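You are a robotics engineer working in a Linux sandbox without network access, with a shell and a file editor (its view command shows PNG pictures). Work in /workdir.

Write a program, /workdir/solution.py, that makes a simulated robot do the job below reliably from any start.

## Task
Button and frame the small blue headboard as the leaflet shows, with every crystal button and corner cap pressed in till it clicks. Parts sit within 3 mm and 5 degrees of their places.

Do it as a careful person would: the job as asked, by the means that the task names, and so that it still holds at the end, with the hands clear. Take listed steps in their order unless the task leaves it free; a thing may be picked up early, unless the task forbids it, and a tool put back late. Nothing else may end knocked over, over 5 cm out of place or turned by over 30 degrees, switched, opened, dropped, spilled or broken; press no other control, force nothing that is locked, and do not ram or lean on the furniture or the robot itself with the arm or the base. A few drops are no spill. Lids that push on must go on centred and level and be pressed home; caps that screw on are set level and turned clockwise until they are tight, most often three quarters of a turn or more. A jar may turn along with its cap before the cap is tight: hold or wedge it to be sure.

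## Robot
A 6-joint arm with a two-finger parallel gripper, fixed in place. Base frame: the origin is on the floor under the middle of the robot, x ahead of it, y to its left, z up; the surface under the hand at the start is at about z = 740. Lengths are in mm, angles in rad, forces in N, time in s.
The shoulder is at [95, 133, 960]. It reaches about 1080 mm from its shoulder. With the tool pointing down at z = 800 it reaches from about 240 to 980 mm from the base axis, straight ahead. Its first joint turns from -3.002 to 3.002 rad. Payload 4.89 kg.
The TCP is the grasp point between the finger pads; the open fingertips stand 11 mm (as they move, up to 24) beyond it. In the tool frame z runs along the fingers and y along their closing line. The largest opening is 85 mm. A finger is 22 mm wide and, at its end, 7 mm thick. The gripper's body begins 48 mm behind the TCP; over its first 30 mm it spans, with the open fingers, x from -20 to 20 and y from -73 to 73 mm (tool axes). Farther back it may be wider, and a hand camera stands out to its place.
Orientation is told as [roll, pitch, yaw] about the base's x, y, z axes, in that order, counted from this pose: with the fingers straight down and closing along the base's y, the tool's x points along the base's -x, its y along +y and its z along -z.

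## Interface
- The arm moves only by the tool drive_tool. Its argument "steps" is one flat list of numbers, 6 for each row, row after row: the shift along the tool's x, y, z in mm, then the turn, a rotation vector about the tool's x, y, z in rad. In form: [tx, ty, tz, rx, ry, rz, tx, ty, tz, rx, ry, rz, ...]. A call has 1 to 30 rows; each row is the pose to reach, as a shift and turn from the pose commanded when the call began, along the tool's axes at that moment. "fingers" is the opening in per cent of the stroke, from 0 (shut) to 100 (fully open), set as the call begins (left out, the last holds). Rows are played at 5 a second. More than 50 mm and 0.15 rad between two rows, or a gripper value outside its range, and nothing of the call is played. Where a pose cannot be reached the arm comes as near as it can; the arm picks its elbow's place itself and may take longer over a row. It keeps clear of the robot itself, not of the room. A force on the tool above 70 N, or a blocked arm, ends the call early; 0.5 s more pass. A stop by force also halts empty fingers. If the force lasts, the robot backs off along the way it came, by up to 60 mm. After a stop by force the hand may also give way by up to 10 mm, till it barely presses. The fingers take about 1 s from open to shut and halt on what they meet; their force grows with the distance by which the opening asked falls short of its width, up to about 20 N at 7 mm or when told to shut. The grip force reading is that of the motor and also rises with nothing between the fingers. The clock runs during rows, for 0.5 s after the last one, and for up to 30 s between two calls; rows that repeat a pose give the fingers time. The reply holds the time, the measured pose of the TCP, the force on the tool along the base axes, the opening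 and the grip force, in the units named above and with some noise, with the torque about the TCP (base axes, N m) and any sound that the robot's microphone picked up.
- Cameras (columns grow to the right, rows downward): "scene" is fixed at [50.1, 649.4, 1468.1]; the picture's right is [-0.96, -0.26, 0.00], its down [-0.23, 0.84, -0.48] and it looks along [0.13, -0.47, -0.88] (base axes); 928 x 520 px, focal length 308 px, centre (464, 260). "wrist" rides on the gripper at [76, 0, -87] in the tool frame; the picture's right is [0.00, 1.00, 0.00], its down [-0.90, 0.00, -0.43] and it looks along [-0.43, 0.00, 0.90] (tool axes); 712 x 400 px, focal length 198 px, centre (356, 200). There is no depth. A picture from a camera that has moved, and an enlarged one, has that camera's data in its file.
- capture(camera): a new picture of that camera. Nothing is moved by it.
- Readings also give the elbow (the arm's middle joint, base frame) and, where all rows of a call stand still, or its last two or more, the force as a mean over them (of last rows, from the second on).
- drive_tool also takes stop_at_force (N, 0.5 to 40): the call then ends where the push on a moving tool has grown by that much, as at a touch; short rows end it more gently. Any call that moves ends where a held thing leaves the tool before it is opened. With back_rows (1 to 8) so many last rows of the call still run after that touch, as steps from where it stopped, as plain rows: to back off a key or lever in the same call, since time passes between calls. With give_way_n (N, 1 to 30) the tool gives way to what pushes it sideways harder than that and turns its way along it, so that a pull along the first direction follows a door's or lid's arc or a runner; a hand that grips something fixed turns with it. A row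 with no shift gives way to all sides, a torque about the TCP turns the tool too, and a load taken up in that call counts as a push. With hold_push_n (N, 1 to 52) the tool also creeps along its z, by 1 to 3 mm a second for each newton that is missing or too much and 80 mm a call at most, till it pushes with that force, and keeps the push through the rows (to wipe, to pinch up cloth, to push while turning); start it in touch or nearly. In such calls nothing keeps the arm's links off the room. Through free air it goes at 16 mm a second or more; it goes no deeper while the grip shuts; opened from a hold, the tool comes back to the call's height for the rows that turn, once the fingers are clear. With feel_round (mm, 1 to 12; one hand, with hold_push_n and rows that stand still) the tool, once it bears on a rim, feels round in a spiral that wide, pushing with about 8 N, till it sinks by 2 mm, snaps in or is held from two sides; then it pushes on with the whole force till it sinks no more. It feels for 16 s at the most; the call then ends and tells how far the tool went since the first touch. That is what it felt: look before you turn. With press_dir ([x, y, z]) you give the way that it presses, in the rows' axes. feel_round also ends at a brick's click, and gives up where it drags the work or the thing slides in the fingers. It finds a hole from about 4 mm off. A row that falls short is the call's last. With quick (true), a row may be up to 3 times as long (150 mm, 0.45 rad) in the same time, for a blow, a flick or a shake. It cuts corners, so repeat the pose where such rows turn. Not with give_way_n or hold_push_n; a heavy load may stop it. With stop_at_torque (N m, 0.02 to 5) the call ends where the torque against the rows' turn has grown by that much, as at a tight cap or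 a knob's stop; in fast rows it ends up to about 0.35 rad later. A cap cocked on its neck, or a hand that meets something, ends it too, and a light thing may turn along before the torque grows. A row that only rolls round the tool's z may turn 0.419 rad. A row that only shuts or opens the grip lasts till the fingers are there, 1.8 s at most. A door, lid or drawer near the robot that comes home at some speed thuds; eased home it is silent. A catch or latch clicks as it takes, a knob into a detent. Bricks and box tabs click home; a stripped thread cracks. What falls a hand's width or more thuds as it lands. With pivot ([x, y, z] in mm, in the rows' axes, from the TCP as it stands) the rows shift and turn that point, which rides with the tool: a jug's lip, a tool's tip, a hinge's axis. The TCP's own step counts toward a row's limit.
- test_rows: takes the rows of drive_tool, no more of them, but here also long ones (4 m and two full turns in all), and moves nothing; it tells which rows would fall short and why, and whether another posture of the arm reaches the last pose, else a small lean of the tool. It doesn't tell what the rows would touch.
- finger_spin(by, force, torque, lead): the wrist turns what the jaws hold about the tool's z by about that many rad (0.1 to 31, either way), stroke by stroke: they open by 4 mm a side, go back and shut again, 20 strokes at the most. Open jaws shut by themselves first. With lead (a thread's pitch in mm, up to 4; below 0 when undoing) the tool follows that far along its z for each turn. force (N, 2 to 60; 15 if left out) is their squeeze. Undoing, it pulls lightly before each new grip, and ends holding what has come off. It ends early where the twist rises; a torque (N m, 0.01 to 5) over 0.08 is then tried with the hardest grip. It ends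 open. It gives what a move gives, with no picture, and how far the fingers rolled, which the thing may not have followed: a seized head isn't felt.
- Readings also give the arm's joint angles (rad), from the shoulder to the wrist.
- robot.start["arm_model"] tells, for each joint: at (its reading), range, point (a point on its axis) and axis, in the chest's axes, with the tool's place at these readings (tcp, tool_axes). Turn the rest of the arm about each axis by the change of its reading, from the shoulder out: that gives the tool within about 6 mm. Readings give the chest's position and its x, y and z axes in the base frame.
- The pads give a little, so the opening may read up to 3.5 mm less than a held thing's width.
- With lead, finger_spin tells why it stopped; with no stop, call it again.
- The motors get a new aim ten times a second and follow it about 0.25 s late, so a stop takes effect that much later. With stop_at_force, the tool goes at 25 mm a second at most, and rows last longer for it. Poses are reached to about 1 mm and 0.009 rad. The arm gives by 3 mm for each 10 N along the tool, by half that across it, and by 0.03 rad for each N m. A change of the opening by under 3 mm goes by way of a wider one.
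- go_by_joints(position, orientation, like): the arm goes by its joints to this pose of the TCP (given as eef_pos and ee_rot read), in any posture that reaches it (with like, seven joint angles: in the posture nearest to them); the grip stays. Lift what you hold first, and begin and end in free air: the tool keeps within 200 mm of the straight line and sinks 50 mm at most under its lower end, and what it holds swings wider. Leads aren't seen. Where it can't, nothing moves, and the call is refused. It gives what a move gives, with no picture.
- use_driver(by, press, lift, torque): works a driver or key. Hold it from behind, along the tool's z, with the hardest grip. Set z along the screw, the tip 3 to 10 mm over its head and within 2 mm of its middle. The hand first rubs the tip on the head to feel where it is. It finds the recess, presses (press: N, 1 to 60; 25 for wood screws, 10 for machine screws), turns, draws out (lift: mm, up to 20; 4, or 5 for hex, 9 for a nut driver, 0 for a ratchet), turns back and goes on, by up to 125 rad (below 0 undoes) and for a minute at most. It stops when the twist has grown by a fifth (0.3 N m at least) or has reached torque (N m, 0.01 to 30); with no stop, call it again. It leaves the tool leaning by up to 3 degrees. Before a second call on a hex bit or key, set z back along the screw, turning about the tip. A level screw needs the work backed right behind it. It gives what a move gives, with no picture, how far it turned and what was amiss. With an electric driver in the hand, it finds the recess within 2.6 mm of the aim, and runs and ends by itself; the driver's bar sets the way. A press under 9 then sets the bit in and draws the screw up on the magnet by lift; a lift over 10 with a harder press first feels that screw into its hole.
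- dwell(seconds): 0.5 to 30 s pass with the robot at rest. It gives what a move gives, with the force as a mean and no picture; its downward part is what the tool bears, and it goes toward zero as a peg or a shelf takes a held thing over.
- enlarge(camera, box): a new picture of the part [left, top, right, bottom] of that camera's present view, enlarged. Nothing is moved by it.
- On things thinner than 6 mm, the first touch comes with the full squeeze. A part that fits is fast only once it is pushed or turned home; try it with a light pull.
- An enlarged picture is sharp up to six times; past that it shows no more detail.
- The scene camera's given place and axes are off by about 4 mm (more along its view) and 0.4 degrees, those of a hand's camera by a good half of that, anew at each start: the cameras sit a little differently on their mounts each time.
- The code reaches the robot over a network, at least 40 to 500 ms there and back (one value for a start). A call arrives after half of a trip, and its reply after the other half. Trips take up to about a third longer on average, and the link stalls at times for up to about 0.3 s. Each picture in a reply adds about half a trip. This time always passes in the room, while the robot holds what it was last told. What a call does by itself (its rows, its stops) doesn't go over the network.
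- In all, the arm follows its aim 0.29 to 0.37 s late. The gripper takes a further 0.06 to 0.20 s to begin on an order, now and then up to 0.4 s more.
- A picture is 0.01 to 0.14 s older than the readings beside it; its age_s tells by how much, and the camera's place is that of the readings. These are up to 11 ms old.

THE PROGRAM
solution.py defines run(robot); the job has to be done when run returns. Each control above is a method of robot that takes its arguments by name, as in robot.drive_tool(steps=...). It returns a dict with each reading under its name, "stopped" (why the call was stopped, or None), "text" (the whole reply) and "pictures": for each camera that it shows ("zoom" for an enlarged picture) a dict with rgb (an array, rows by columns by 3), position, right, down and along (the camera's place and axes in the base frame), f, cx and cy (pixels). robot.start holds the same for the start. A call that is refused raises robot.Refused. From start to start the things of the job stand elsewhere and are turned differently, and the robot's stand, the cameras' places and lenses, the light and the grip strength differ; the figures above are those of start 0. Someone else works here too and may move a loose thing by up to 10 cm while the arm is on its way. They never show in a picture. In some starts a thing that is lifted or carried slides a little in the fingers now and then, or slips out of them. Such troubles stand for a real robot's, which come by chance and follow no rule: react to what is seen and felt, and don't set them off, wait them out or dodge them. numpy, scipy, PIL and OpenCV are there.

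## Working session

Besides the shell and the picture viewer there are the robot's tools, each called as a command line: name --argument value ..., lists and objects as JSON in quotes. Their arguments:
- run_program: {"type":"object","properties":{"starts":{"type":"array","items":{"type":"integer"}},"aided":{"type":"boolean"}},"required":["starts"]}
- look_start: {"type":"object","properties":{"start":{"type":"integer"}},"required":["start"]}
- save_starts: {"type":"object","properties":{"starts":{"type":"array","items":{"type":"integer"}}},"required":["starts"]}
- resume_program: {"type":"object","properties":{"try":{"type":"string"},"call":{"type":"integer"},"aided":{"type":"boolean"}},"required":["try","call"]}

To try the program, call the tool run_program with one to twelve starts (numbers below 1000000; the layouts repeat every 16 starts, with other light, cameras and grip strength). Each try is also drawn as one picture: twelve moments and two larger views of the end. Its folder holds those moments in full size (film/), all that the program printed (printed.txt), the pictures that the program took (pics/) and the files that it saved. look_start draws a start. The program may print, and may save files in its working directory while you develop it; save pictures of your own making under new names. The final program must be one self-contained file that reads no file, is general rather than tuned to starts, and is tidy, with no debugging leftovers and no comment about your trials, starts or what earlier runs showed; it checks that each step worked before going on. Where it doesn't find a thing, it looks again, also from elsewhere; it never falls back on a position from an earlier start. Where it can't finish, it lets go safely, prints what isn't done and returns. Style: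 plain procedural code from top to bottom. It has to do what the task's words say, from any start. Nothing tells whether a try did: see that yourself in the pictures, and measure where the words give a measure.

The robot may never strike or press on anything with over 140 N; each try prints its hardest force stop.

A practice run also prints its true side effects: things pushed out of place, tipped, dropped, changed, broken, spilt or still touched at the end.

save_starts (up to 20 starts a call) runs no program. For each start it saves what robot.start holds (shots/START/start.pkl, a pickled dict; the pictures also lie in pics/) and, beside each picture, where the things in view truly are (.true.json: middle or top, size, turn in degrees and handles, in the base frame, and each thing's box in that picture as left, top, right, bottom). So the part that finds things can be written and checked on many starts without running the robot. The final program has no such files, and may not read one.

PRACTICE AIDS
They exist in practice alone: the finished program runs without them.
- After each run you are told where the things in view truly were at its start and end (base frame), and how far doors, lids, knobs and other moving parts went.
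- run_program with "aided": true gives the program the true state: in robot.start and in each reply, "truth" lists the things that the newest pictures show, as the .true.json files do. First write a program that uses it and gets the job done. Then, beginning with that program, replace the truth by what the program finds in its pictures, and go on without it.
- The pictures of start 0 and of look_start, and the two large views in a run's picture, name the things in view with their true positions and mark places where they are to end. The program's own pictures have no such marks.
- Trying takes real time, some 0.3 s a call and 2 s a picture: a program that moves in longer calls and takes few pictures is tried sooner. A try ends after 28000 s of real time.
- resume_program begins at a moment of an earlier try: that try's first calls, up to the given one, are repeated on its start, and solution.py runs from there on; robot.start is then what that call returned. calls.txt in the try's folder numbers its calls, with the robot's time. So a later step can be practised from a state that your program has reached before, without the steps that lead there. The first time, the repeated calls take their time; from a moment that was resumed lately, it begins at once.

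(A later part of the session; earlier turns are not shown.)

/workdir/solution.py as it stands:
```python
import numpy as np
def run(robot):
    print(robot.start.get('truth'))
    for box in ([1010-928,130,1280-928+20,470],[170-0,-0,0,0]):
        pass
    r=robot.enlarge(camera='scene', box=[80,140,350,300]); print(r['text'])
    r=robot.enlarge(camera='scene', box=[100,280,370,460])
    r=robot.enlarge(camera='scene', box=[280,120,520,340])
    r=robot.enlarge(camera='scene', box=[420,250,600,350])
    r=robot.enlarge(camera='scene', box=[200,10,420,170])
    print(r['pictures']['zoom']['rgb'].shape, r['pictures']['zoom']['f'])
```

run_program --starts '[15]' --aided true

```text
start 15: the program ran to its end; ended at 1 s after 5 calls; force stops 0; side effects: none; picture: runs/002_start15/film.png
truly, at the start (base frame, mm): long frame rail middle [822.0, 165.0, 752.0], turned 60.0 degrees; short frame rail middle [981.0, 56.0, 752.0], turned -147.0 degrees; long frame rail middle [904.0, 119.0, 752.0], turned 45.0 degrees; short frame rail middle [523.0, 248.0, 752.0], turned -37.0 degrees; clear crystal button middle [354.0, 450.0, 754.0], turned 162.0 degrees; clear crystal button middle [429.0, 835.0, 754.0], turned -91.0 degrees; clear crystal button middle [512.0, 774.0, 754.0], turned 23.0 degrees; clear crystal button middle [223.0, 713.0, 754.0], turned -80.0 degrees; clear crystal button middle [465.0, 542.0, 754.0], turned 41.0 degrees; clear crystal button middle [410.0, 486.0, 754.0], turned 107.0 degrees; amber crystal button middle [212.0, 578.0, 754.0], turned 99.0 degrees; amber crystal button middle [309.0, 532.0, 754.0], turned -108.0 degrees; amber crystal button middle [379.0, 581.0, 754.0], turned -49.0 degrees; amber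 crystal button middle [276.0, 634.0, 754.0], turned 1.0 degrees; corner cap middle [245.0, 776.0, 748.0], turned -55.0 degrees; corner cap middle [537.0, 715.0, 748.0], turned 147.0 degrees
truly, at the end (base frame, mm): long frame rail middle [822.0, 165.0, 752.0], turned 60.0 degrees; short frame rail middle [981.0, 56.0, 752.0], turned -147.0 degrees; long frame rail middle [904.0, 119.0, 752.0], turned 45.0 degrees; short frame rail middle [523.0, 248.0, 752.0], turned -37.0 degrees; clear crystal button middle [354.0, 450.0, 754.0], turned 162.0 degrees; clear crystal button middle [429.0, 835.0, 754.0], turned -91.0 degrees; clear crystal button middle [512.0, 774.0, 754.0], turned 23.0 degrees; clear crystal button middle [223.0, 713.0, 754.0], turned -80.0 degrees; clear crystal button middle [465.0, 542.0, 754.0], turned 41.0 degrees; clear crystal button middle [410.0, 486.0, 754.0], turned 107.0 degrees; amber crystal button middle [212.0, 578.0, 754.0], turned 99.0 degrees; amber crystal button middle [309.0, 532.0, 754.0], turned -108.0 degrees; amber crystal button middle [379.0, 581.0, 754.0], turned -49.0 degrees; amber crystal button middle [276.0, 634.0, 754.0], turned 1.0 degrees; corner cap middle [245.0, 776.0, 748.0], turned -55.0 degrees; corner cap middle [537.0, 715.0, 748.0], turned 147.0 degrees
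[{'name': 'long frame rail', 'centre': [822.0, 165.0, 752.0], 'size': [340.0, 28.0, 24.0], 'yaw': 60.0, 'tilt': 0, 'foot_top_z': [740.0, 764.0]}, {'name': 'short frame rail', 'centre': [981.0, 56.0, 752.0], 'size': [250.0, 28.0, 24.0], 'yaw': -147.0, 'tilt': 0, 'foot_top_z': [740.0, 764.0]}, {'name': 'long frame rail', 'centre': [904.0, 119.0, 752.0], 'size': [340.0, 28.0, 24.0], 'yaw': 45.0, 'tilt': 0, 'foot_top_z': [740.0, 764.0]}, {'name': 'short frame rail', 'centre': [523.0, 248.0, 752.0], 'size': [250.0, 28.0, 24.0], 'yaw': -37.0, 'tilt': 0, 'foot_top_z': [740.0, 764.0]}, {'name': 'clear crystal button', 'centre': [354.0, 450.0, 754.0], 'size': [30.0, 30.0, 27.0], 'yaw': 162.0, 'tilt': 0, 'foot_top_z': [740.0, 767.0]}, {'name': 'clear crystal button', 'centre': [429.0, 835.0, 754.0], 'size': [30.0, 30.0, 27.0], 'yaw': -91.0, 'tilt': 0, 'foot_top_z': [740.0, 767.0]}, {'name': 'clear crystal button', 'centre': [512.0, 774.0, 754.0], 'size': [30.0, 30.0, 27.0], 'yaw': 23.0, 'tilt': 0, 'foot_top_z': [740.0, 767.0]}, {'name': 'clear crystal button', 'centre': [223.0, 713.0, 754.0], 'size': [30.0, 30.0, 27.0], 'yaw': -80.0, 'tilt': 0, 'foot_top_z': [740.0, 767.0]}, {'name': 'clear crystal button', 'centre': [465.0, 542.0, 754.0], 'size': [30.0, 30.0, 27.0], 'yaw': 41.0, 'tilt': 0, 'foot_top_z': [740.0, 767.0]}, {'name': 'clear crystal button', 'centre': [410.0, 486.0, 754.0], 'size': [30.0, 30.0, 27.0], 'yaw': 107.0, 'tilt': 0, 'foot_top_z': [740.0, 767.0]}, {'name': 'amber crystal button', 'centre': [212.0, 578.0, 754.0], 'size': [30.0, 30.0, 27.0], 'yaw': 99.0, 'tilt': 0, 'foot_top_z': [740.0, 767.0]}, {'name': 'amber crystal button', 'centre': [309.0, 532.0, 754.0], 'size': [30.0, 30.0, 27.0], 'yaw': -108.0, 'tilt': 0, 'foot_top_z': [740.0, 767.0]}, {'name': 'amber crystal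 button', 'centre': [379.0, 581.0, 754.0], 'size': [30.0, 30.0, 27.0], 'yaw': -49.0, 'tilt': 0, 'foot_top_z': [740.0, 767.0]}, {'name': 'amber crystal button', 'centre': [276.0, 634.0, 754.0], 'size': [30.0, 30.0, 27.0], 'yaw': 1.0, 'tilt': 0, 'foot_top_z': [740.0, 767.0]}, {'name': 'corner cap', 'centre': [245.0, 776.0, 748.0], 'size': [22.0, 22.0, 17.0], 'yaw': -55.0, 'tilt': 0, 'foot_top_z': [740.0, 757.0]}, {'name': 'corner cap', 'centre': [537.0, 715.0, 748.0], 'size': [22.0, 22.0, 17.0], 'yaw': 147.0, 'tilt': 0, 'foot_top_z': [740.0, 757.0]}]
3.25 times; it has an f, cx and cy of its own
(520, 928, 3) 1237.5
```

```bash
cd /workdir; ls -R runs/002_start15; cat runs/002_start15/calls.txt
```

```text
runs/002_start15:
calls.txt
film
film.png
pics
printed.txt
solution.py

runs/002_start15/film:
00_0s.png
01_0s.png
02_0s.png
03_0s.png
04_0s.png
05_0s.png
06_1s.png
07_1s.png
08_1s.png
09_1s.png
10_1s.png
11_1s.png

runs/002_start15/pics:
000_scene.json
000_scene.png
000_wrist.json
000_wrist.png
001_zoom.json
001_zoom.png
002_zoom.json
002_zoom.png
003_zoom.json
003_zoom.png
004_zoom.json
004_zoom.png
005_zoom.json
005_zoom.png
1 0.1 s enlarge
2 0.2 s enlarge
3 0.4 s enlarge
4 0.5 s enlarge
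5 0.6 s enlarge
```

View /workdir/runs/002_start15/film.png

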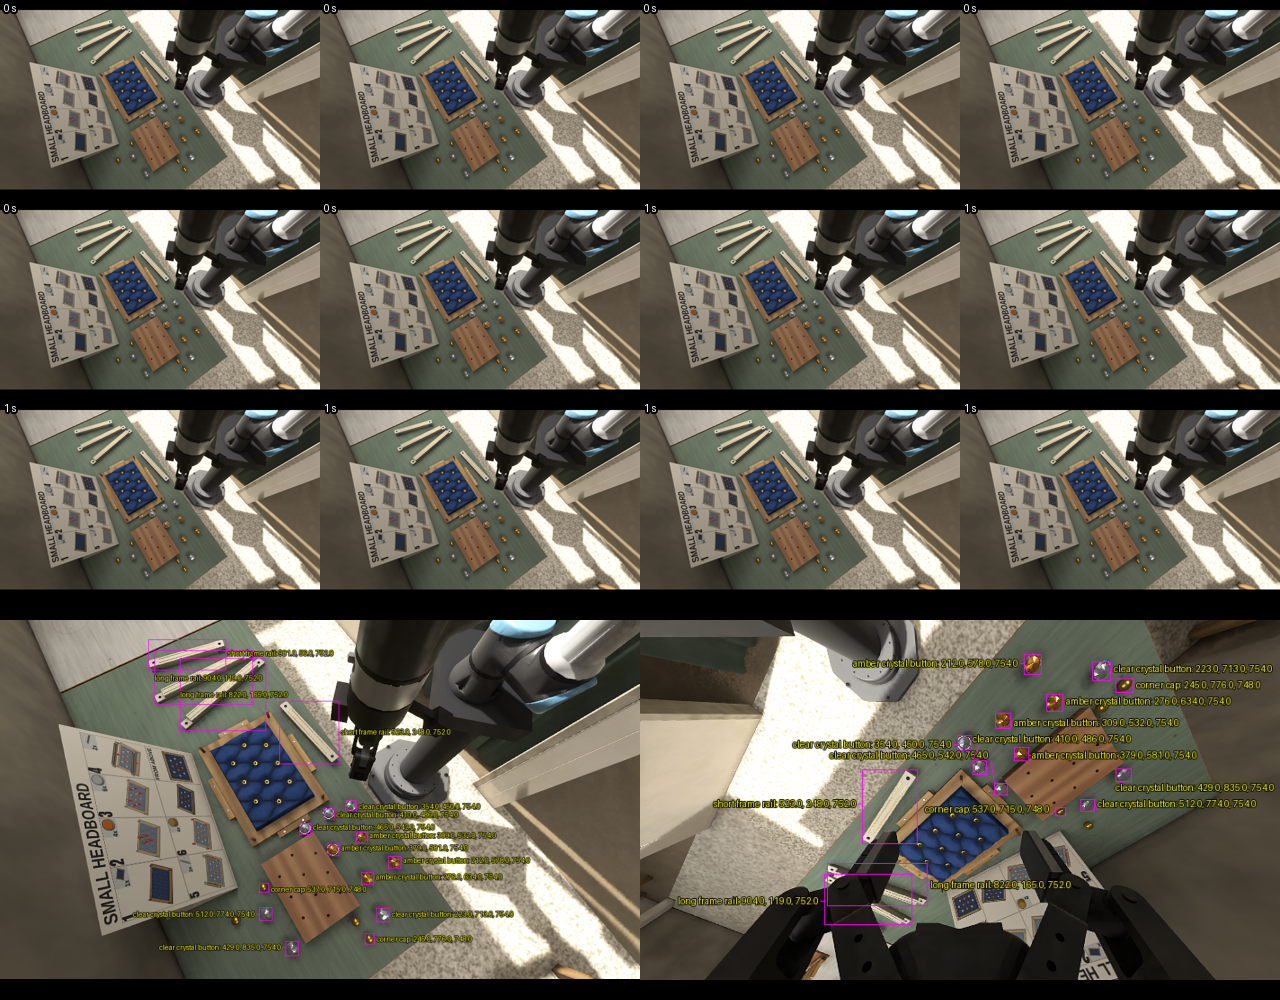

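View /workdir/runs/002_start15/pics/001_zoom.png

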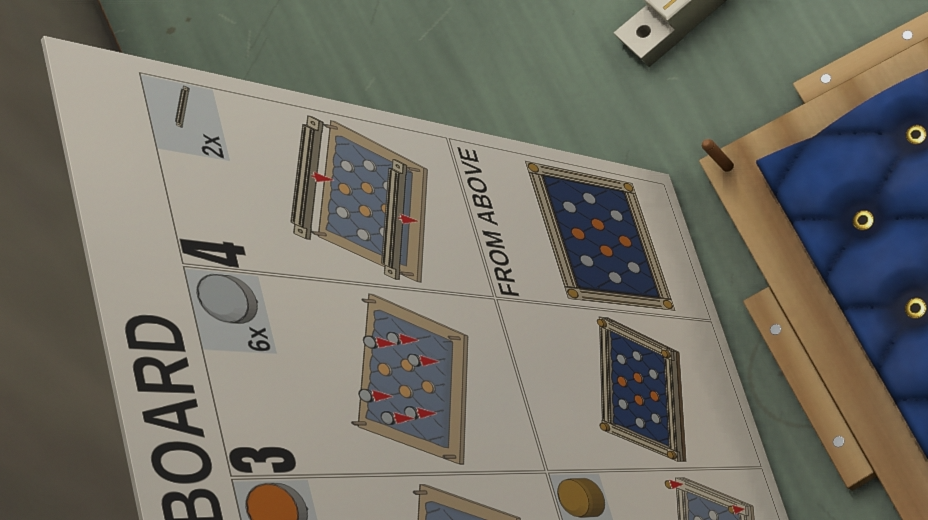

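View /workdir/runs/002_start15/pics/002_zoom.png

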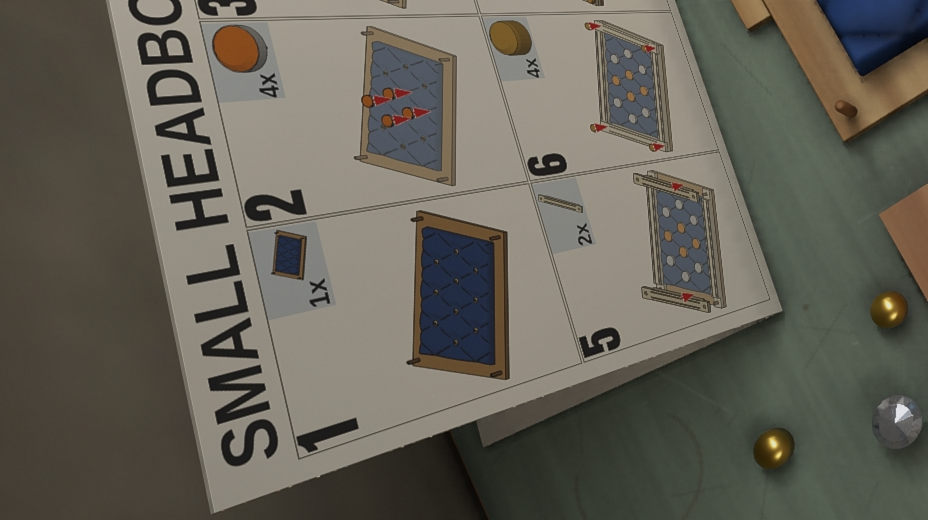

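View /workdir/runs/002_start15/pics/003_zoom.png

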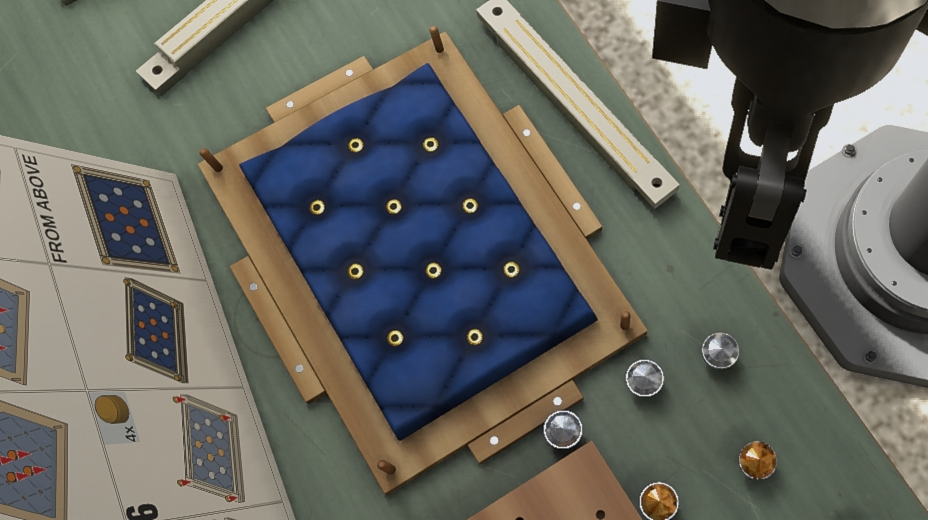

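View /workdir/runs/002_start15/pics/004_zoom.png

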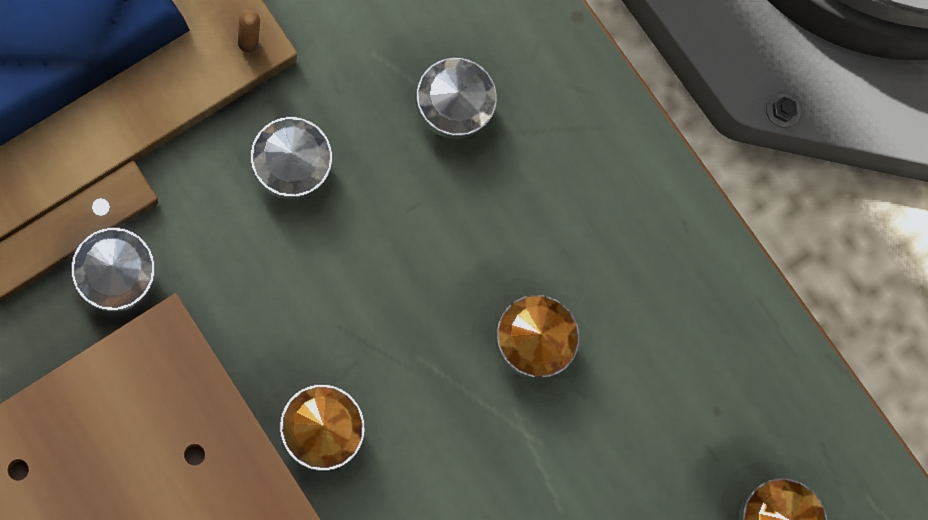

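View /workdir/runs/002_start15/pics/005_zoom.png

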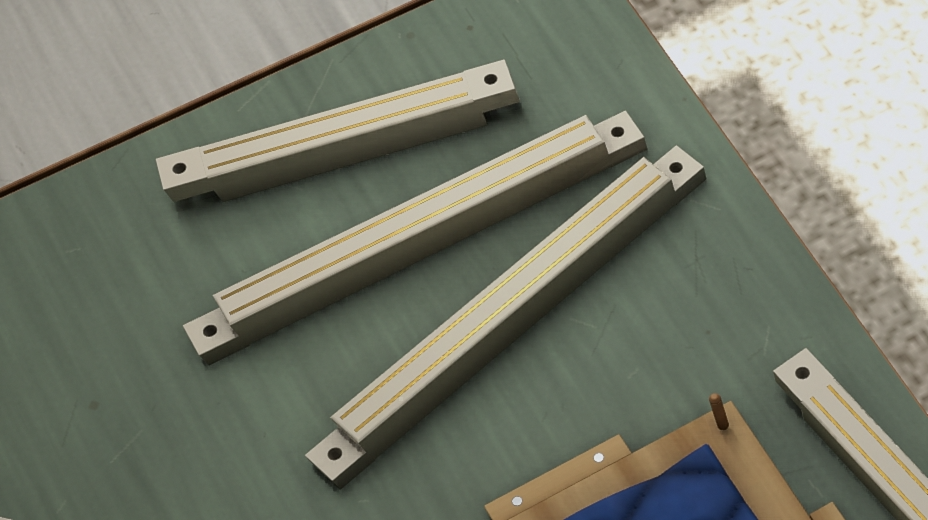

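```bash
cd /workdir; python3 - <<'EOF'
import json
for i in range(16):
    t=json.load(open(f'shots/{i}/pics/000_scene.true.json'))['things']
    print(i)
    for x in t:
        if x['tilt']!=0: print('   ',x)
    import numpy as np
    r=[(x['name'][:5],x['centre'][:2],x['yaw'],round(np.hypot(*x['centre'][:2]))) for x in t if 'rail' in x['name']]
    print('   ',r)
    b=np.array([x['centre'][:2] for x in t if 'rail' not in x['name']])
    d=np.linalg.norm(b[:,None]-b[None],axis=2)+np.eye(len(b))*1e3
    print('    min dist',np.sort(d.min(1))[:6].round(),'range',np.hypot(*b.T).min().round(),np.hypot(*b.T).max().round())
EOF
cat > lib0.py <<'EOF'
import numpy as np
from scipy.spatial.transform import Rotation as Rot
R0=np.diag([-1.,1.,-1.])
S={}
def rot_of(rpy): return Rot.from_euler('xyz',rpy).as_matrix()@R0
def rpy_of(R): return Rot.from_matrix(R@R0).as_euler('xyz')
def note(r):
    S['r']=r
    if 'eef_pos' in r:
        S['p']=np.array(r['eef_pos'],float); S['R']=rot_of(r['ee_rot'])
    return r
def rows_to(p,R,step=45,turn=0.14,hold=1):
    d=S['R'].T@(np.array(p,float)-S['p']); w=Rot.from_matrix(S['R'].T@R).as_rotvec()
    n=int(max(1,np.ceil(np.linalg.norm(d)/step),np.ceil(np.linalg.norm(w)/turn)))
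    return [list(np.r_[d,w]*k/n) for k in range(1,n+1)]+[list(np.r_[d,w])]*hold
def move(robot,p,R,step=45,turn=0.14,hold=1,**kw):
    while True:
        rows=rows_to(p,R,step,turn,hold)
        r=note(robot.drive_tool(steps=[float(v) for row in rows[:30] for v in row],**kw))
        if len(rows)<=30 or r['stopped']: return r
def project(pic,P):
    d=np.array(P,float)-pic['position']
    z=d@pic['along']
    return np.stack([pic['cx']+pic['f']*(d@pic['right'])/z,pic['cy']+pic['f']*(d@pic['down'])/z],-1)
def zoom(robot,pic,P,k=5,camera='wrist'):
    u,v=project(pic,P); h,w=pic['rgb'].shape[:2]
    bw,bh=w/k,h/k
    l=np.clip(u-bw/2,0,w-bw); t=np.clip(v-bh/2,0,h-bh)
    return robot.enlarge(camera=camera,box=[float(l),float(t),float(l+bw),float(t+bh)])['pictures']['zoom']
CAM=np.array([76.,0,-87]); ALONG=np.array([-0.4314,0,0.9021])
def view_pose(P,yaw,pitch,dist,roll=0):
    R=Rot.from_euler('z',yaw).as_matrix()@Rot.from_euler('y',pitch).as_matrix()@R0
    return R
EOF
cat lib0.py > solution.py; cat >> solution.py <<'EOF'
def run(robot):
    note(robot.start)
    T=robot.start['truth']
    sel=[t for t in T if t['tilt']!=0]+[t for t in T if t['tilt']==0 and 'button' in t['name']][:1]+[t for t in T if 'cap' in t['name']][:1]
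    first=True
    for t in sel:
        P=np.array(t['centre']); print(t)
        az=np.arctan2(P[1],P[0])
        for yaw,pitch,back in ((az,0,70),(az,-0.9,90),(az+1.3,-0.9,90)):
            R=Rot.from_euler('z',yaw).as_matrix()@Rot.from_euler('y',pitch).as_matrix()@R0
            p=P-R[:,2]*back+[0,0,15]
            r=move(robot,p,R)
            if first: print(r['text'],r.keys(),r['pictures'].keys()); first=False
            print(np.round(p,1),r['eef_pos'],r['ee_rot'],r['stopped'])
            pic=r['pictures']['wrist'] if 'wrist' in r.get('pictures',{}) else robot.capture(camera='wrist')['pictures']['wrist']
            z=zoom(robot,pic,P,5)
        move(robot,S['p']+[0,0,100],S['R'])
EOF
```

```text
0
    {'name': 'clear crystal button', 'centre': [221.0, 492.0, 754.0], 'size': [30.0, 30.0, 27.0], 'yaw': -111.0, 'tilt': 180, 'foot_top_z': [740.0, 767.0], 'box': [408, 329, 421, 342]}
    [('long ', [813.0, 47.0], -134.0, 814), ('short', [474.0, 155.0], -36.0, 499), ('long ', [946.0, 58.0], 38.0, 948), ('short', [790.0, 113.0], 48.0, 798)]
    min dist [42. 42. 51. 51. 55. 66.] range 477.0 819.0
1
    [('long ', [921.0, 191.0], 45.0, 941), ('short', [806.0, 281.0], -136.0, 854), ('long ', [958.0, 120.0], 39.0, 965), ('short', [907.0, 261.0], 45.0, 944)]
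    min dist [40. 40. 56. 56. 66. 66.] range 551.0 929.0
2
    {'name': 'clear crystal button', 'centre': [543.0, 403.0, 757.0], 'size': [30.0, 30.0, 27.0], 'yaw': -142.0, 'tilt': 128, 'foot_top_z': [735.0, 779.0], 'box': [492, 232, 507, 247]}
    [('long ', [975.0, 1.0], 42.0, 975), ('short', [903.0, 152.0], 43.0, 916), ('long ', [1068.0, -55.0], 50.0, 1069), ('short', [906.0, 45.0], 54.0, 907)]
    min dist [51. 51. 59. 59. 66. 66.] range 474.0 849.0
3
    {'name': 'amber crystal button', 'centre': [332.0, 732.0, 750.0], 'size': [30.0, 30.0, 27.0], 'yaw': -175.0, 'tilt': 49, 'foot_top_z': [725.0, 775.0], 'box': [511, 439, 525, 457]}
    [('long ', [910.0, 47.0], 45.0, 911), ('short', [766.0, 82.0], 42.0, 770), ('long ', [1020.0, 31.0], 40.0, 1020), ('short', [886.0, 128.0], -134.0, 895)]
    min dist [40. 40. 62. 62. 64. 64.] range 546.0 869.0
4
    {'name': 'clear crystal button', 'centre': [365.0, 430.0, 751.0], 'size': [30.0, 30.0, 27.0], 'yaw': -41.0, 'tilt': 42, 'foot_top_z': [727.0, 775.0], 'box': [497, 234, 511, 248]}
    [('long ', [895.0, 0.0], 49.0, 895), ('short', [651.0, 126.0], 43.0, 663), ('long ', [838.0, 81.0], 32.0, 842), ('short', [718.0, 100.0], 43.0, 725)]
    min dist [30. 30. 64. 70. 70. 82.] range 433.0 803.0
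5
    {'name': 'clear crystal button', 'centre': [177.0, 433.0, 750.0], 'size': [30.0, 30.0, 27.0], 'yaw': -131.0, 'tilt': 50, 'foot_top_z': [727.0, 772.0], 'box': [330, 325, 342, 336]}
    [('long ', [881.0, -33.0], 48.0, 882), ('short', [836.0, 92.0], 52.0, 841), ('long ', [1027.0, -24.0], 36.0, 1027), ('short', [847.0, 12.0], 43.0, 847)]
    min dist [62. 62. 64. 64. 68. 77.] range 441.0 850.0
6
    {'name': 'clear crystal button', 'centre': [337.0, 783.0, 750.0], 'size': [30.0, 30.0, 27.0], 'yaw': 78.0, 'tilt': 50, 'foot_top_z': [725.0, 774.0], 'box': [440, 336, 453, 350]}
    {'name': 'amber crystal button', 'centre': [499.0, 675.0, 755.0], 'size': [30.0, 30.0, 27.0], 'yaw': 136.0, 'tilt': 90, 'foot_top_z': [739.0, 771.0], 'box': [506, 291, 517, 302]}
    [('long ', [883.0, 149.0], 47.0, 895), ('short', [731.0, 195.0], 45.0, 757), ('long ', [888.0, 30.0], 38.0, 889), ('short', [906.0, 278.0], 55.0, 948)]
    min dist [55. 55. 60. 70. 70. 71.] range 489.0 939.0
7
    [('long ', [935.0, 54.0], -136.0, 937), ('short', [802.0, 114.0], 40.0, 810), ('long ', [988.0, -79.0], -148.0, 991), ('short', [793.0, 0.0], -141.0, 793)]
    min dist [31. 31. 72. 72. 78. 78.] range 449.0 821.0
8
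    {'name': 'clear crystal button', 'centre': [658.0, 696.0, 750.0], 'size': [30.0, 30.0, 27.0], 'yaw': -25.0, 'tilt': 50, 'foot_top_z': [727.0, 772.0], 'box': [229, 340, 250, 355]}
    {'name': 'clear crystal button', 'centre': [403.0, 750.0, 754.0], 'size': [30.0, 30.0, 27.0], 'yaw': -8.0, 'tilt': 180, 'foot_top_z': [740.0, 767.0], 'box': [330, 420, 350, 441]}
    [('long ', [1054.0, 170.0], 40.0, 1068), ('short', [901.0, 225.0], -133.0, 929), ('long ', [1077.0, 14.0], -123.0, 1077), ('short', [920.0, 148.0], 47.0, 932)]
    min dist [25. 25. 53. 56. 56. 56.] range 594.0 962.0
9
    {'name': 'clear crystal button', 'centre': [172.0, 748.0, 754.0], 'size': [30.0, 30.0, 27.0], 'yaw': -85.0, 'tilt': 180, 'foot_top_z': [740.0, 767.0], 'box': [423, 418, 440, 438]}
    {'name': 'clear crystal button', 'centre': [574.0, 613.0, 750.0], 'size': [30.0, 30.0, 27.0], 'yaw': -159.0, 'tilt': 50, 'foot_top_z': [725.0, 774.0], 'box': [532, 278, 542, 289]}
    [('long ', [791.0, 161.0], 45.0, 807), ('short', [677.0, 230.0], 37.0, 715), ('long ', [866.0, 119.0], -146.0, 874), ('short', [761.0, 221.0], 45.0, 792)]
    min dist [52. 52. 53. 66. 66. 76.] range 505.0 916.0
10
    {'name': 'amber crystal button', 'centre': [313.0, 657.0, 754.0], 'size': [30.0, 30.0, 27.0], 'yaw': 79.0, 'tilt': 180, 'foot_top_z': [740.0, 767.0], 'box': [495, 455, 515, 479]}
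    {'name': 'amber crystal button', 'centre': [274.0, 652.0, 750.0], 'size': [30.0, 30.0, 27.0], 'yaw': 53.0, 'tilt': 50, 'foot_top_z': [725.0, 774.0], 'box': [519, 476, 537, 499]}
    [('long ', [982.0, -54.0], 26.0, 983), ('short', [825.0, 154.0], 50.0, 839), ('long ', [866.0, 16.0], 40.0, 866), ('short', [862.0, 100.0], 45.0, 868)]
    min dist [23. 23. 25. 25. 38. 63.] range 519.0 895.0
11
    {'name': 'clear crystal button', 'centre': [267.0, 555.0, 754.0], 'size': [30.0, 30.0, 27.0], 'yaw': -172.0, 'tilt': 180, 'foot_top_z': [740.0, 767.0], 'box': [352, 278, 363, 287]}
    {'name': 'clear crystal button', 'centre': [206.0, 521.0, 754.0], 'size': [30.0, 30.0, 27.0], 'yaw': -70.0, 'tilt': 180, 'foot_top_z': [740.0, 767.0], 'box': [335, 290, 346, 299]}
    {'name': 'clear crystal button', 'centre': [483.0, 553.0, 750.0], 'size': [30.0, 30.0, 27.0], 'yaw': -72.0, 'tilt': 49, 'foot_top_z': [727.0, 772.0], 'box': [419, 260, 427, 270]}
    [('long ', [822.0, 115.0], 41.0, 830), ('short', [739.0, 215.0], 45.0, 770), ('long ', [928.0, 43.0], 33.0, 929), ('short', [806.0, 194.0], -134.0, 829)]
    min dist [25. 25. 43. 43. 67. 70.] range 560.0 869.0
12
    [('long ', [941.0, 105.0], 42.0, 947), ('short', [866.0, 180.0], 45.0, 885), ('long ', [1015.0, 43.0], -143.0, 1016), ('short', [890.0, 133.0], 45.0, 900)]
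    min dist [52. 52. 60. 60. 65. 80.] range 572.0 942.0
13
    {'name': 'amber crystal button', 'centre': [238.0, 652.0, 750.0], 'size': [30.0, 30.0, 27.0], 'yaw': -32.0, 'tilt': 50, 'foot_top_z': [725.0, 774.0], 'box': [344, 468, 363, 492]}
    {'name': 'amber crystal button', 'centre': [291.0, 412.0, 750.0], 'size': [30.0, 30.0, 27.0], 'yaw': -16.0, 'tilt': 50, 'foot_top_z': [725.0, 774.0], 'box': [387, 333, 400, 347]}
    [('long ', [848.0, 16.0], 48.0, 848), ('short', [804.0, 126.0], 50.0, 814), ('long ', [1020.0, -13.0], -167.0, 1020), ('short', [819.0, 62.0], 45.0, 821)]
    min dist [29. 29. 73. 73. 80. 80.] range 433.0 886.0
14
    {'name': 'clear crystal button', 'centre': [314.0, 730.0, 750.0], 'size': [30.0, 30.0, 27.0], 'yaw': -98.0, 'tilt': 50, 'foot_top_z': [725.0, 774.0], 'box': [448, 479, 463, 497]}
    [('long ', [922.0, 67.0], 45.0, 924), ('short', [842.0, 171.0], 51.0, 859), ('long ', [989.0, -37.0], 24.0, 990), ('short', [825.0, 65.0], 47.0, 828)]
    min dist [25. 25. 32. 32. 60. 60.] range 488.0 880.0
15
    [('long ', [822.0, 165.0], 60.0, 838), ('short', [981.0, 56.0], -147.0, 983), ('long ', [904.0, 119.0], 45.0, 912), ('short', [523.0, 248.0], -37.0, 579)]
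    min dist [64. 64. 67. 67. 67. 67.] range 573.0 939.0
```

run_program --starts '[6]' --aided true

```text
start 6: the program ran to its end; ended at 55 s after 40 calls; force stops 0; side effects: none; picture: runs/003_start6/film.png
truly, at the start (base frame, mm): long frame rail middle [883.0, 149.0, 752.0], turned 47.0 degrees; short frame rail middle [731.0, 195.0, 752.0], turned 45.0 degrees; long frame rail middle [888.0, 30.0, 752.0], turned 38.0 degrees; short frame rail middle [906.0, 278.0, 752.0], turned 55.0 degrees; clear crystal button middle [564.0, 646.0, 754.0], turned -138.0 degrees; clear crystal button middle [151.0, 665.0, 754.0], turned -86.0 degrees; clear crystal button middle [337.0, 783.0, 750.0], turned 78.0 degrees; clear crystal button middle [139.0, 606.0, 754.0], turned -41.0 degrees; clear crystal button middle [615.0, 598.0, 754.0], turned 123.0 degrees; clear crystal button middle [244.0, 614.0, 754.0], turned 61.0 degrees; amber crystal button middle [313.0, 414.0, 754.0], turned 140.0 degrees; amber crystal button middle [184.0, 574.0, 754.0], turned 4.0 degrees; amber crystal button middle [499.0, 675.0, 755.0], turned 136.0 degrees; amber crystal button middle [321.0, 522.0, 754.0], turned -52.0 degrees; corner cap middle [576.0, 741.0, 748.0], turned 6.0 degrees; corner cap middle [380.0, 307.0, 748.0], turned -144.0 degrees
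truly, at the end (base frame, mm): long frame rail middle [883.0, 149.0, 752.0], turned 47.0 degrees; short frame rail middle [731.0, 195.0, 752.0], turned 45.0 degrees; long frame rail middle [888.0, 30.0, 752.0], turned 38.0 degrees; short frame rail middle [906.0, 278.0, 752.0], turned 55.0 degrees; clear crystal button middle [564.0, 646.0, 754.0], turned -138.0 degrees; clear crystal button middle [151.0, 665.0, 754.0], turned -86.0 degrees; clear crystal button middle [337.0, 783.0, 750.0], turned 78.0 degrees; clear crystal button middle [139.0, 606.0, 754.0], turned -41.0 degrees; clear crystal button middle [615.0, 598.0, 754.0], turned 123.0 degrees; clear crystal button middle [244.0, 614.0, 754.0], turned 61.0 degrees; amber crystal button middle [313.0, 414.0, 754.0], turned 140.0 degrees; amber crystal button middle [184.0, 574.0, 754.0], turned 4.0 degrees; amber crystal button middle [499.0, 675.0, 755.0], turned 136.0 degrees; amber crystal button middle [321.0, 522.0, 754.0], turned -52.0 degrees; corner cap middle [576.0, 741.0, 748.0], turned 6.0 degrees; corner cap middle [380.0, 307.0, 748.0], turned -144.0 degrees
{'name': 'clear crystal button', 'centre': [337.0, 783.0, 750.0], 'size': [30.0, 30.0, 27.0], 'yaw': 78.0, 'tilt': 50, 'foot_top_z': [725.0, 774.0]}
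clock: 2.9
eef_pos: [335.2, 783.3, 836.1]
ee_rot: [0.002, 0.004, 1.164]
wrist_force: [0.2, -0.2, 0.9]
moment: [0.02, -0.01, -0.01]
opening: 85.3
finger_force: 0.1
joint angles: [1.07, 0.962, 0.0, 0.934, 1.892, 1.569, -0.094]
elbow: [221.4, 311.4, 1203.0]
joints allow a turn about the tool's z of: [3.142, -2.967]
chest position: [-0.1, -0.1, 959.8]
chest axes: [[1.0, 0.0001, 0.0], [-0.0001, 1.0, 0.0], [0.0, 0.0, 1.0]] dict_keys(['stopped', 'text', 'clock', 'eef_pos', 'ee_rot', 'wrist_force', 'moment', 'opening', 'finger_force', 'joint angles', 'elbow', "joints allow a turn about the tool's z of", 'chest position', 'chest axes', 'truth', 'pictures']) dict_keys([])
[337. 783. 835.] [335.2, 783.3, 836.1] [0.002, 0.004, 1.164] None
[309.1 718.2 820.9] [310.7, 717.9, 820.2] [0.0, -0.901, 1.162] None
[391.9 738.8 820.9] [391.6, 738.0, 820.1] [-0.009, -0.895, 2.473] None
{'name': 'amber crystal button', 'centre': [499.0, 675.0, 755.0], 'size': [30.0, 30.0, 27.0], 'yaw': 136.0, 'tilt': 90, 'foot_top_z': [739.0, 771.0]}
[499. 675. 840.] [498.7, 677.1, 840.9] [0.007, -0.001, 0.935] None
[457.1 618.3 825.9] [458.0, 618.4, 827.4] [-0.007, -0.901, 0.941] None
[542.4 619.5 825.9] [541.8, 620.2, 823.9] [0.011, -0.902, 2.222] None
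{'name': 'clear crystal button', 'centre': [564.0, 646.0, 754.0], 'size': [30.0, 30.0, 27.0], 'yaw': -138.0, 'tilt': 0, 'foot_top_z': [740.0, 767.0]}
[564. 646. 839.] [562.6, 646.0, 838.4] [-0.002, 0.002, 0.852] None
[517.6 592.9 824.9] [518.1, 592.7, 825.2] [0.0, -0.9, 0.852] None
[602.8 587.1 824.9] [603.2, 587.9, 824.5] [-0.009, -0.897, 2.157] None
{'name': 'corner cap', 'centre': [576.0, 741.0, 748.0], 'size': [22.0, 22.0, 17.0], 'yaw': 6.0, 'tilt': 0, 'foot_top_z': [740.0, 757.0]}
[576. 741. 833.] [575.7, 738.8, 830.3] [0.003, 0.004, 0.915] None
[532.7 685.3 818.9] [533.3, 685.9, 818.1] [0.003, -0.903, 0.906] None
[618.1 684.4 818.9] [610.8, 672.0, 835.0] [-0.039, -0.909, 2.182] None
```

```bash
cd /workdir; ls runs/003_start6/pics; cat runs/003_start6/calls.txt | head -20; cat > sheet.py <<'EOF'
import sys
from PIL import Image, ImageDraw
def sheet(files,out,cols=3,w=620):
    ims=[Image.open(f).convert('RGB') for f in files]
    h=max(int(w*i.height/i.width) for i in ims)
    rows=(len(ims)+cols-1)//cols
    W=Image.new('RGB',(cols*w,rows*h))
    for k,(im,f) in enumerate(zip(ims,files)):
        t=im.resize((w,int(w*im.height/im.width)),Image.LANCZOS)
        ImageDraw.Draw(t).text((3,3),f.split('/')[-1],fill=(255,255,0))
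        W.paste(t,((k%cols)*w,(k//cols)*h))
    W.save(out)
if __name__=='__main__':
    sheet(sys.argv[4:],sys.argv[1],int(sys.argv[2]),int(sys.argv[3]))
EOF
python3 sheet.py pics/a.png 3 620 runs/003_start6/pics/*_zoom.png;  python3 sheet.py pics/b.png 3 620 $(ls runs/003_start6/pics/*_wrist.png | tail -12)
```

```text
000_scene.json
000_scene.png
000_wrist.json
000_wrist.png
002_wrist.json
002_wrist.png
003_zoom.json
003_zoom.png
006_wrist.json
006_wrist.png
007_zoom.json
007_zoom.png
009_wrist.json
009_wrist.png
010_zoom.json
010_zoom.png
014_wrist.json
014_wrist.png
015_zoom.json
015_zoom.png
018_wrist.json
018_wrist.png
019_zoom.json
019_zoom.png
021_wrist.json
021_wrist.png
022_zoom.json
022_zoom.png
026_wrist.json
026_wrist.png
027_zoom.json
027_zoom.png
030_wrist.json
030_wrist.png
031_zoom.json
031_zoom.png
033_wrist.json
033_wrist.png
034_zoom.json
034_zoom.png
038_wrist.json
038_wrist.png
039_zoom.json
039_zoom.png
042_wrist.json
042_wrist.png
043_zoom.json
043_zoom.png
045_wrist.json
045_wrist.png
046_zoom.json
046_zoom.png
1 2.9 s drive_tool
2 3.2 s capture
3 3.6 s enlarge
4 6.4 s drive_tool
5 6.7 s capture
6 7.2 s enlarge
7 10.6 s drive_tool
8 10.9 s capture
9 11.4 s enlarge
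10 13.4 s drive_tool
11 17.1 s drive_tool
12 17.4 s capture
13 17.9 s enlarge
14 20.7 s drive_tool
15 21.0 s capture
16 21.5 s enlarge
17 24.8 s drive_tool
18 25.1 s capture
19 25.6 s enlarge
20 27.5 s drive_tool
```

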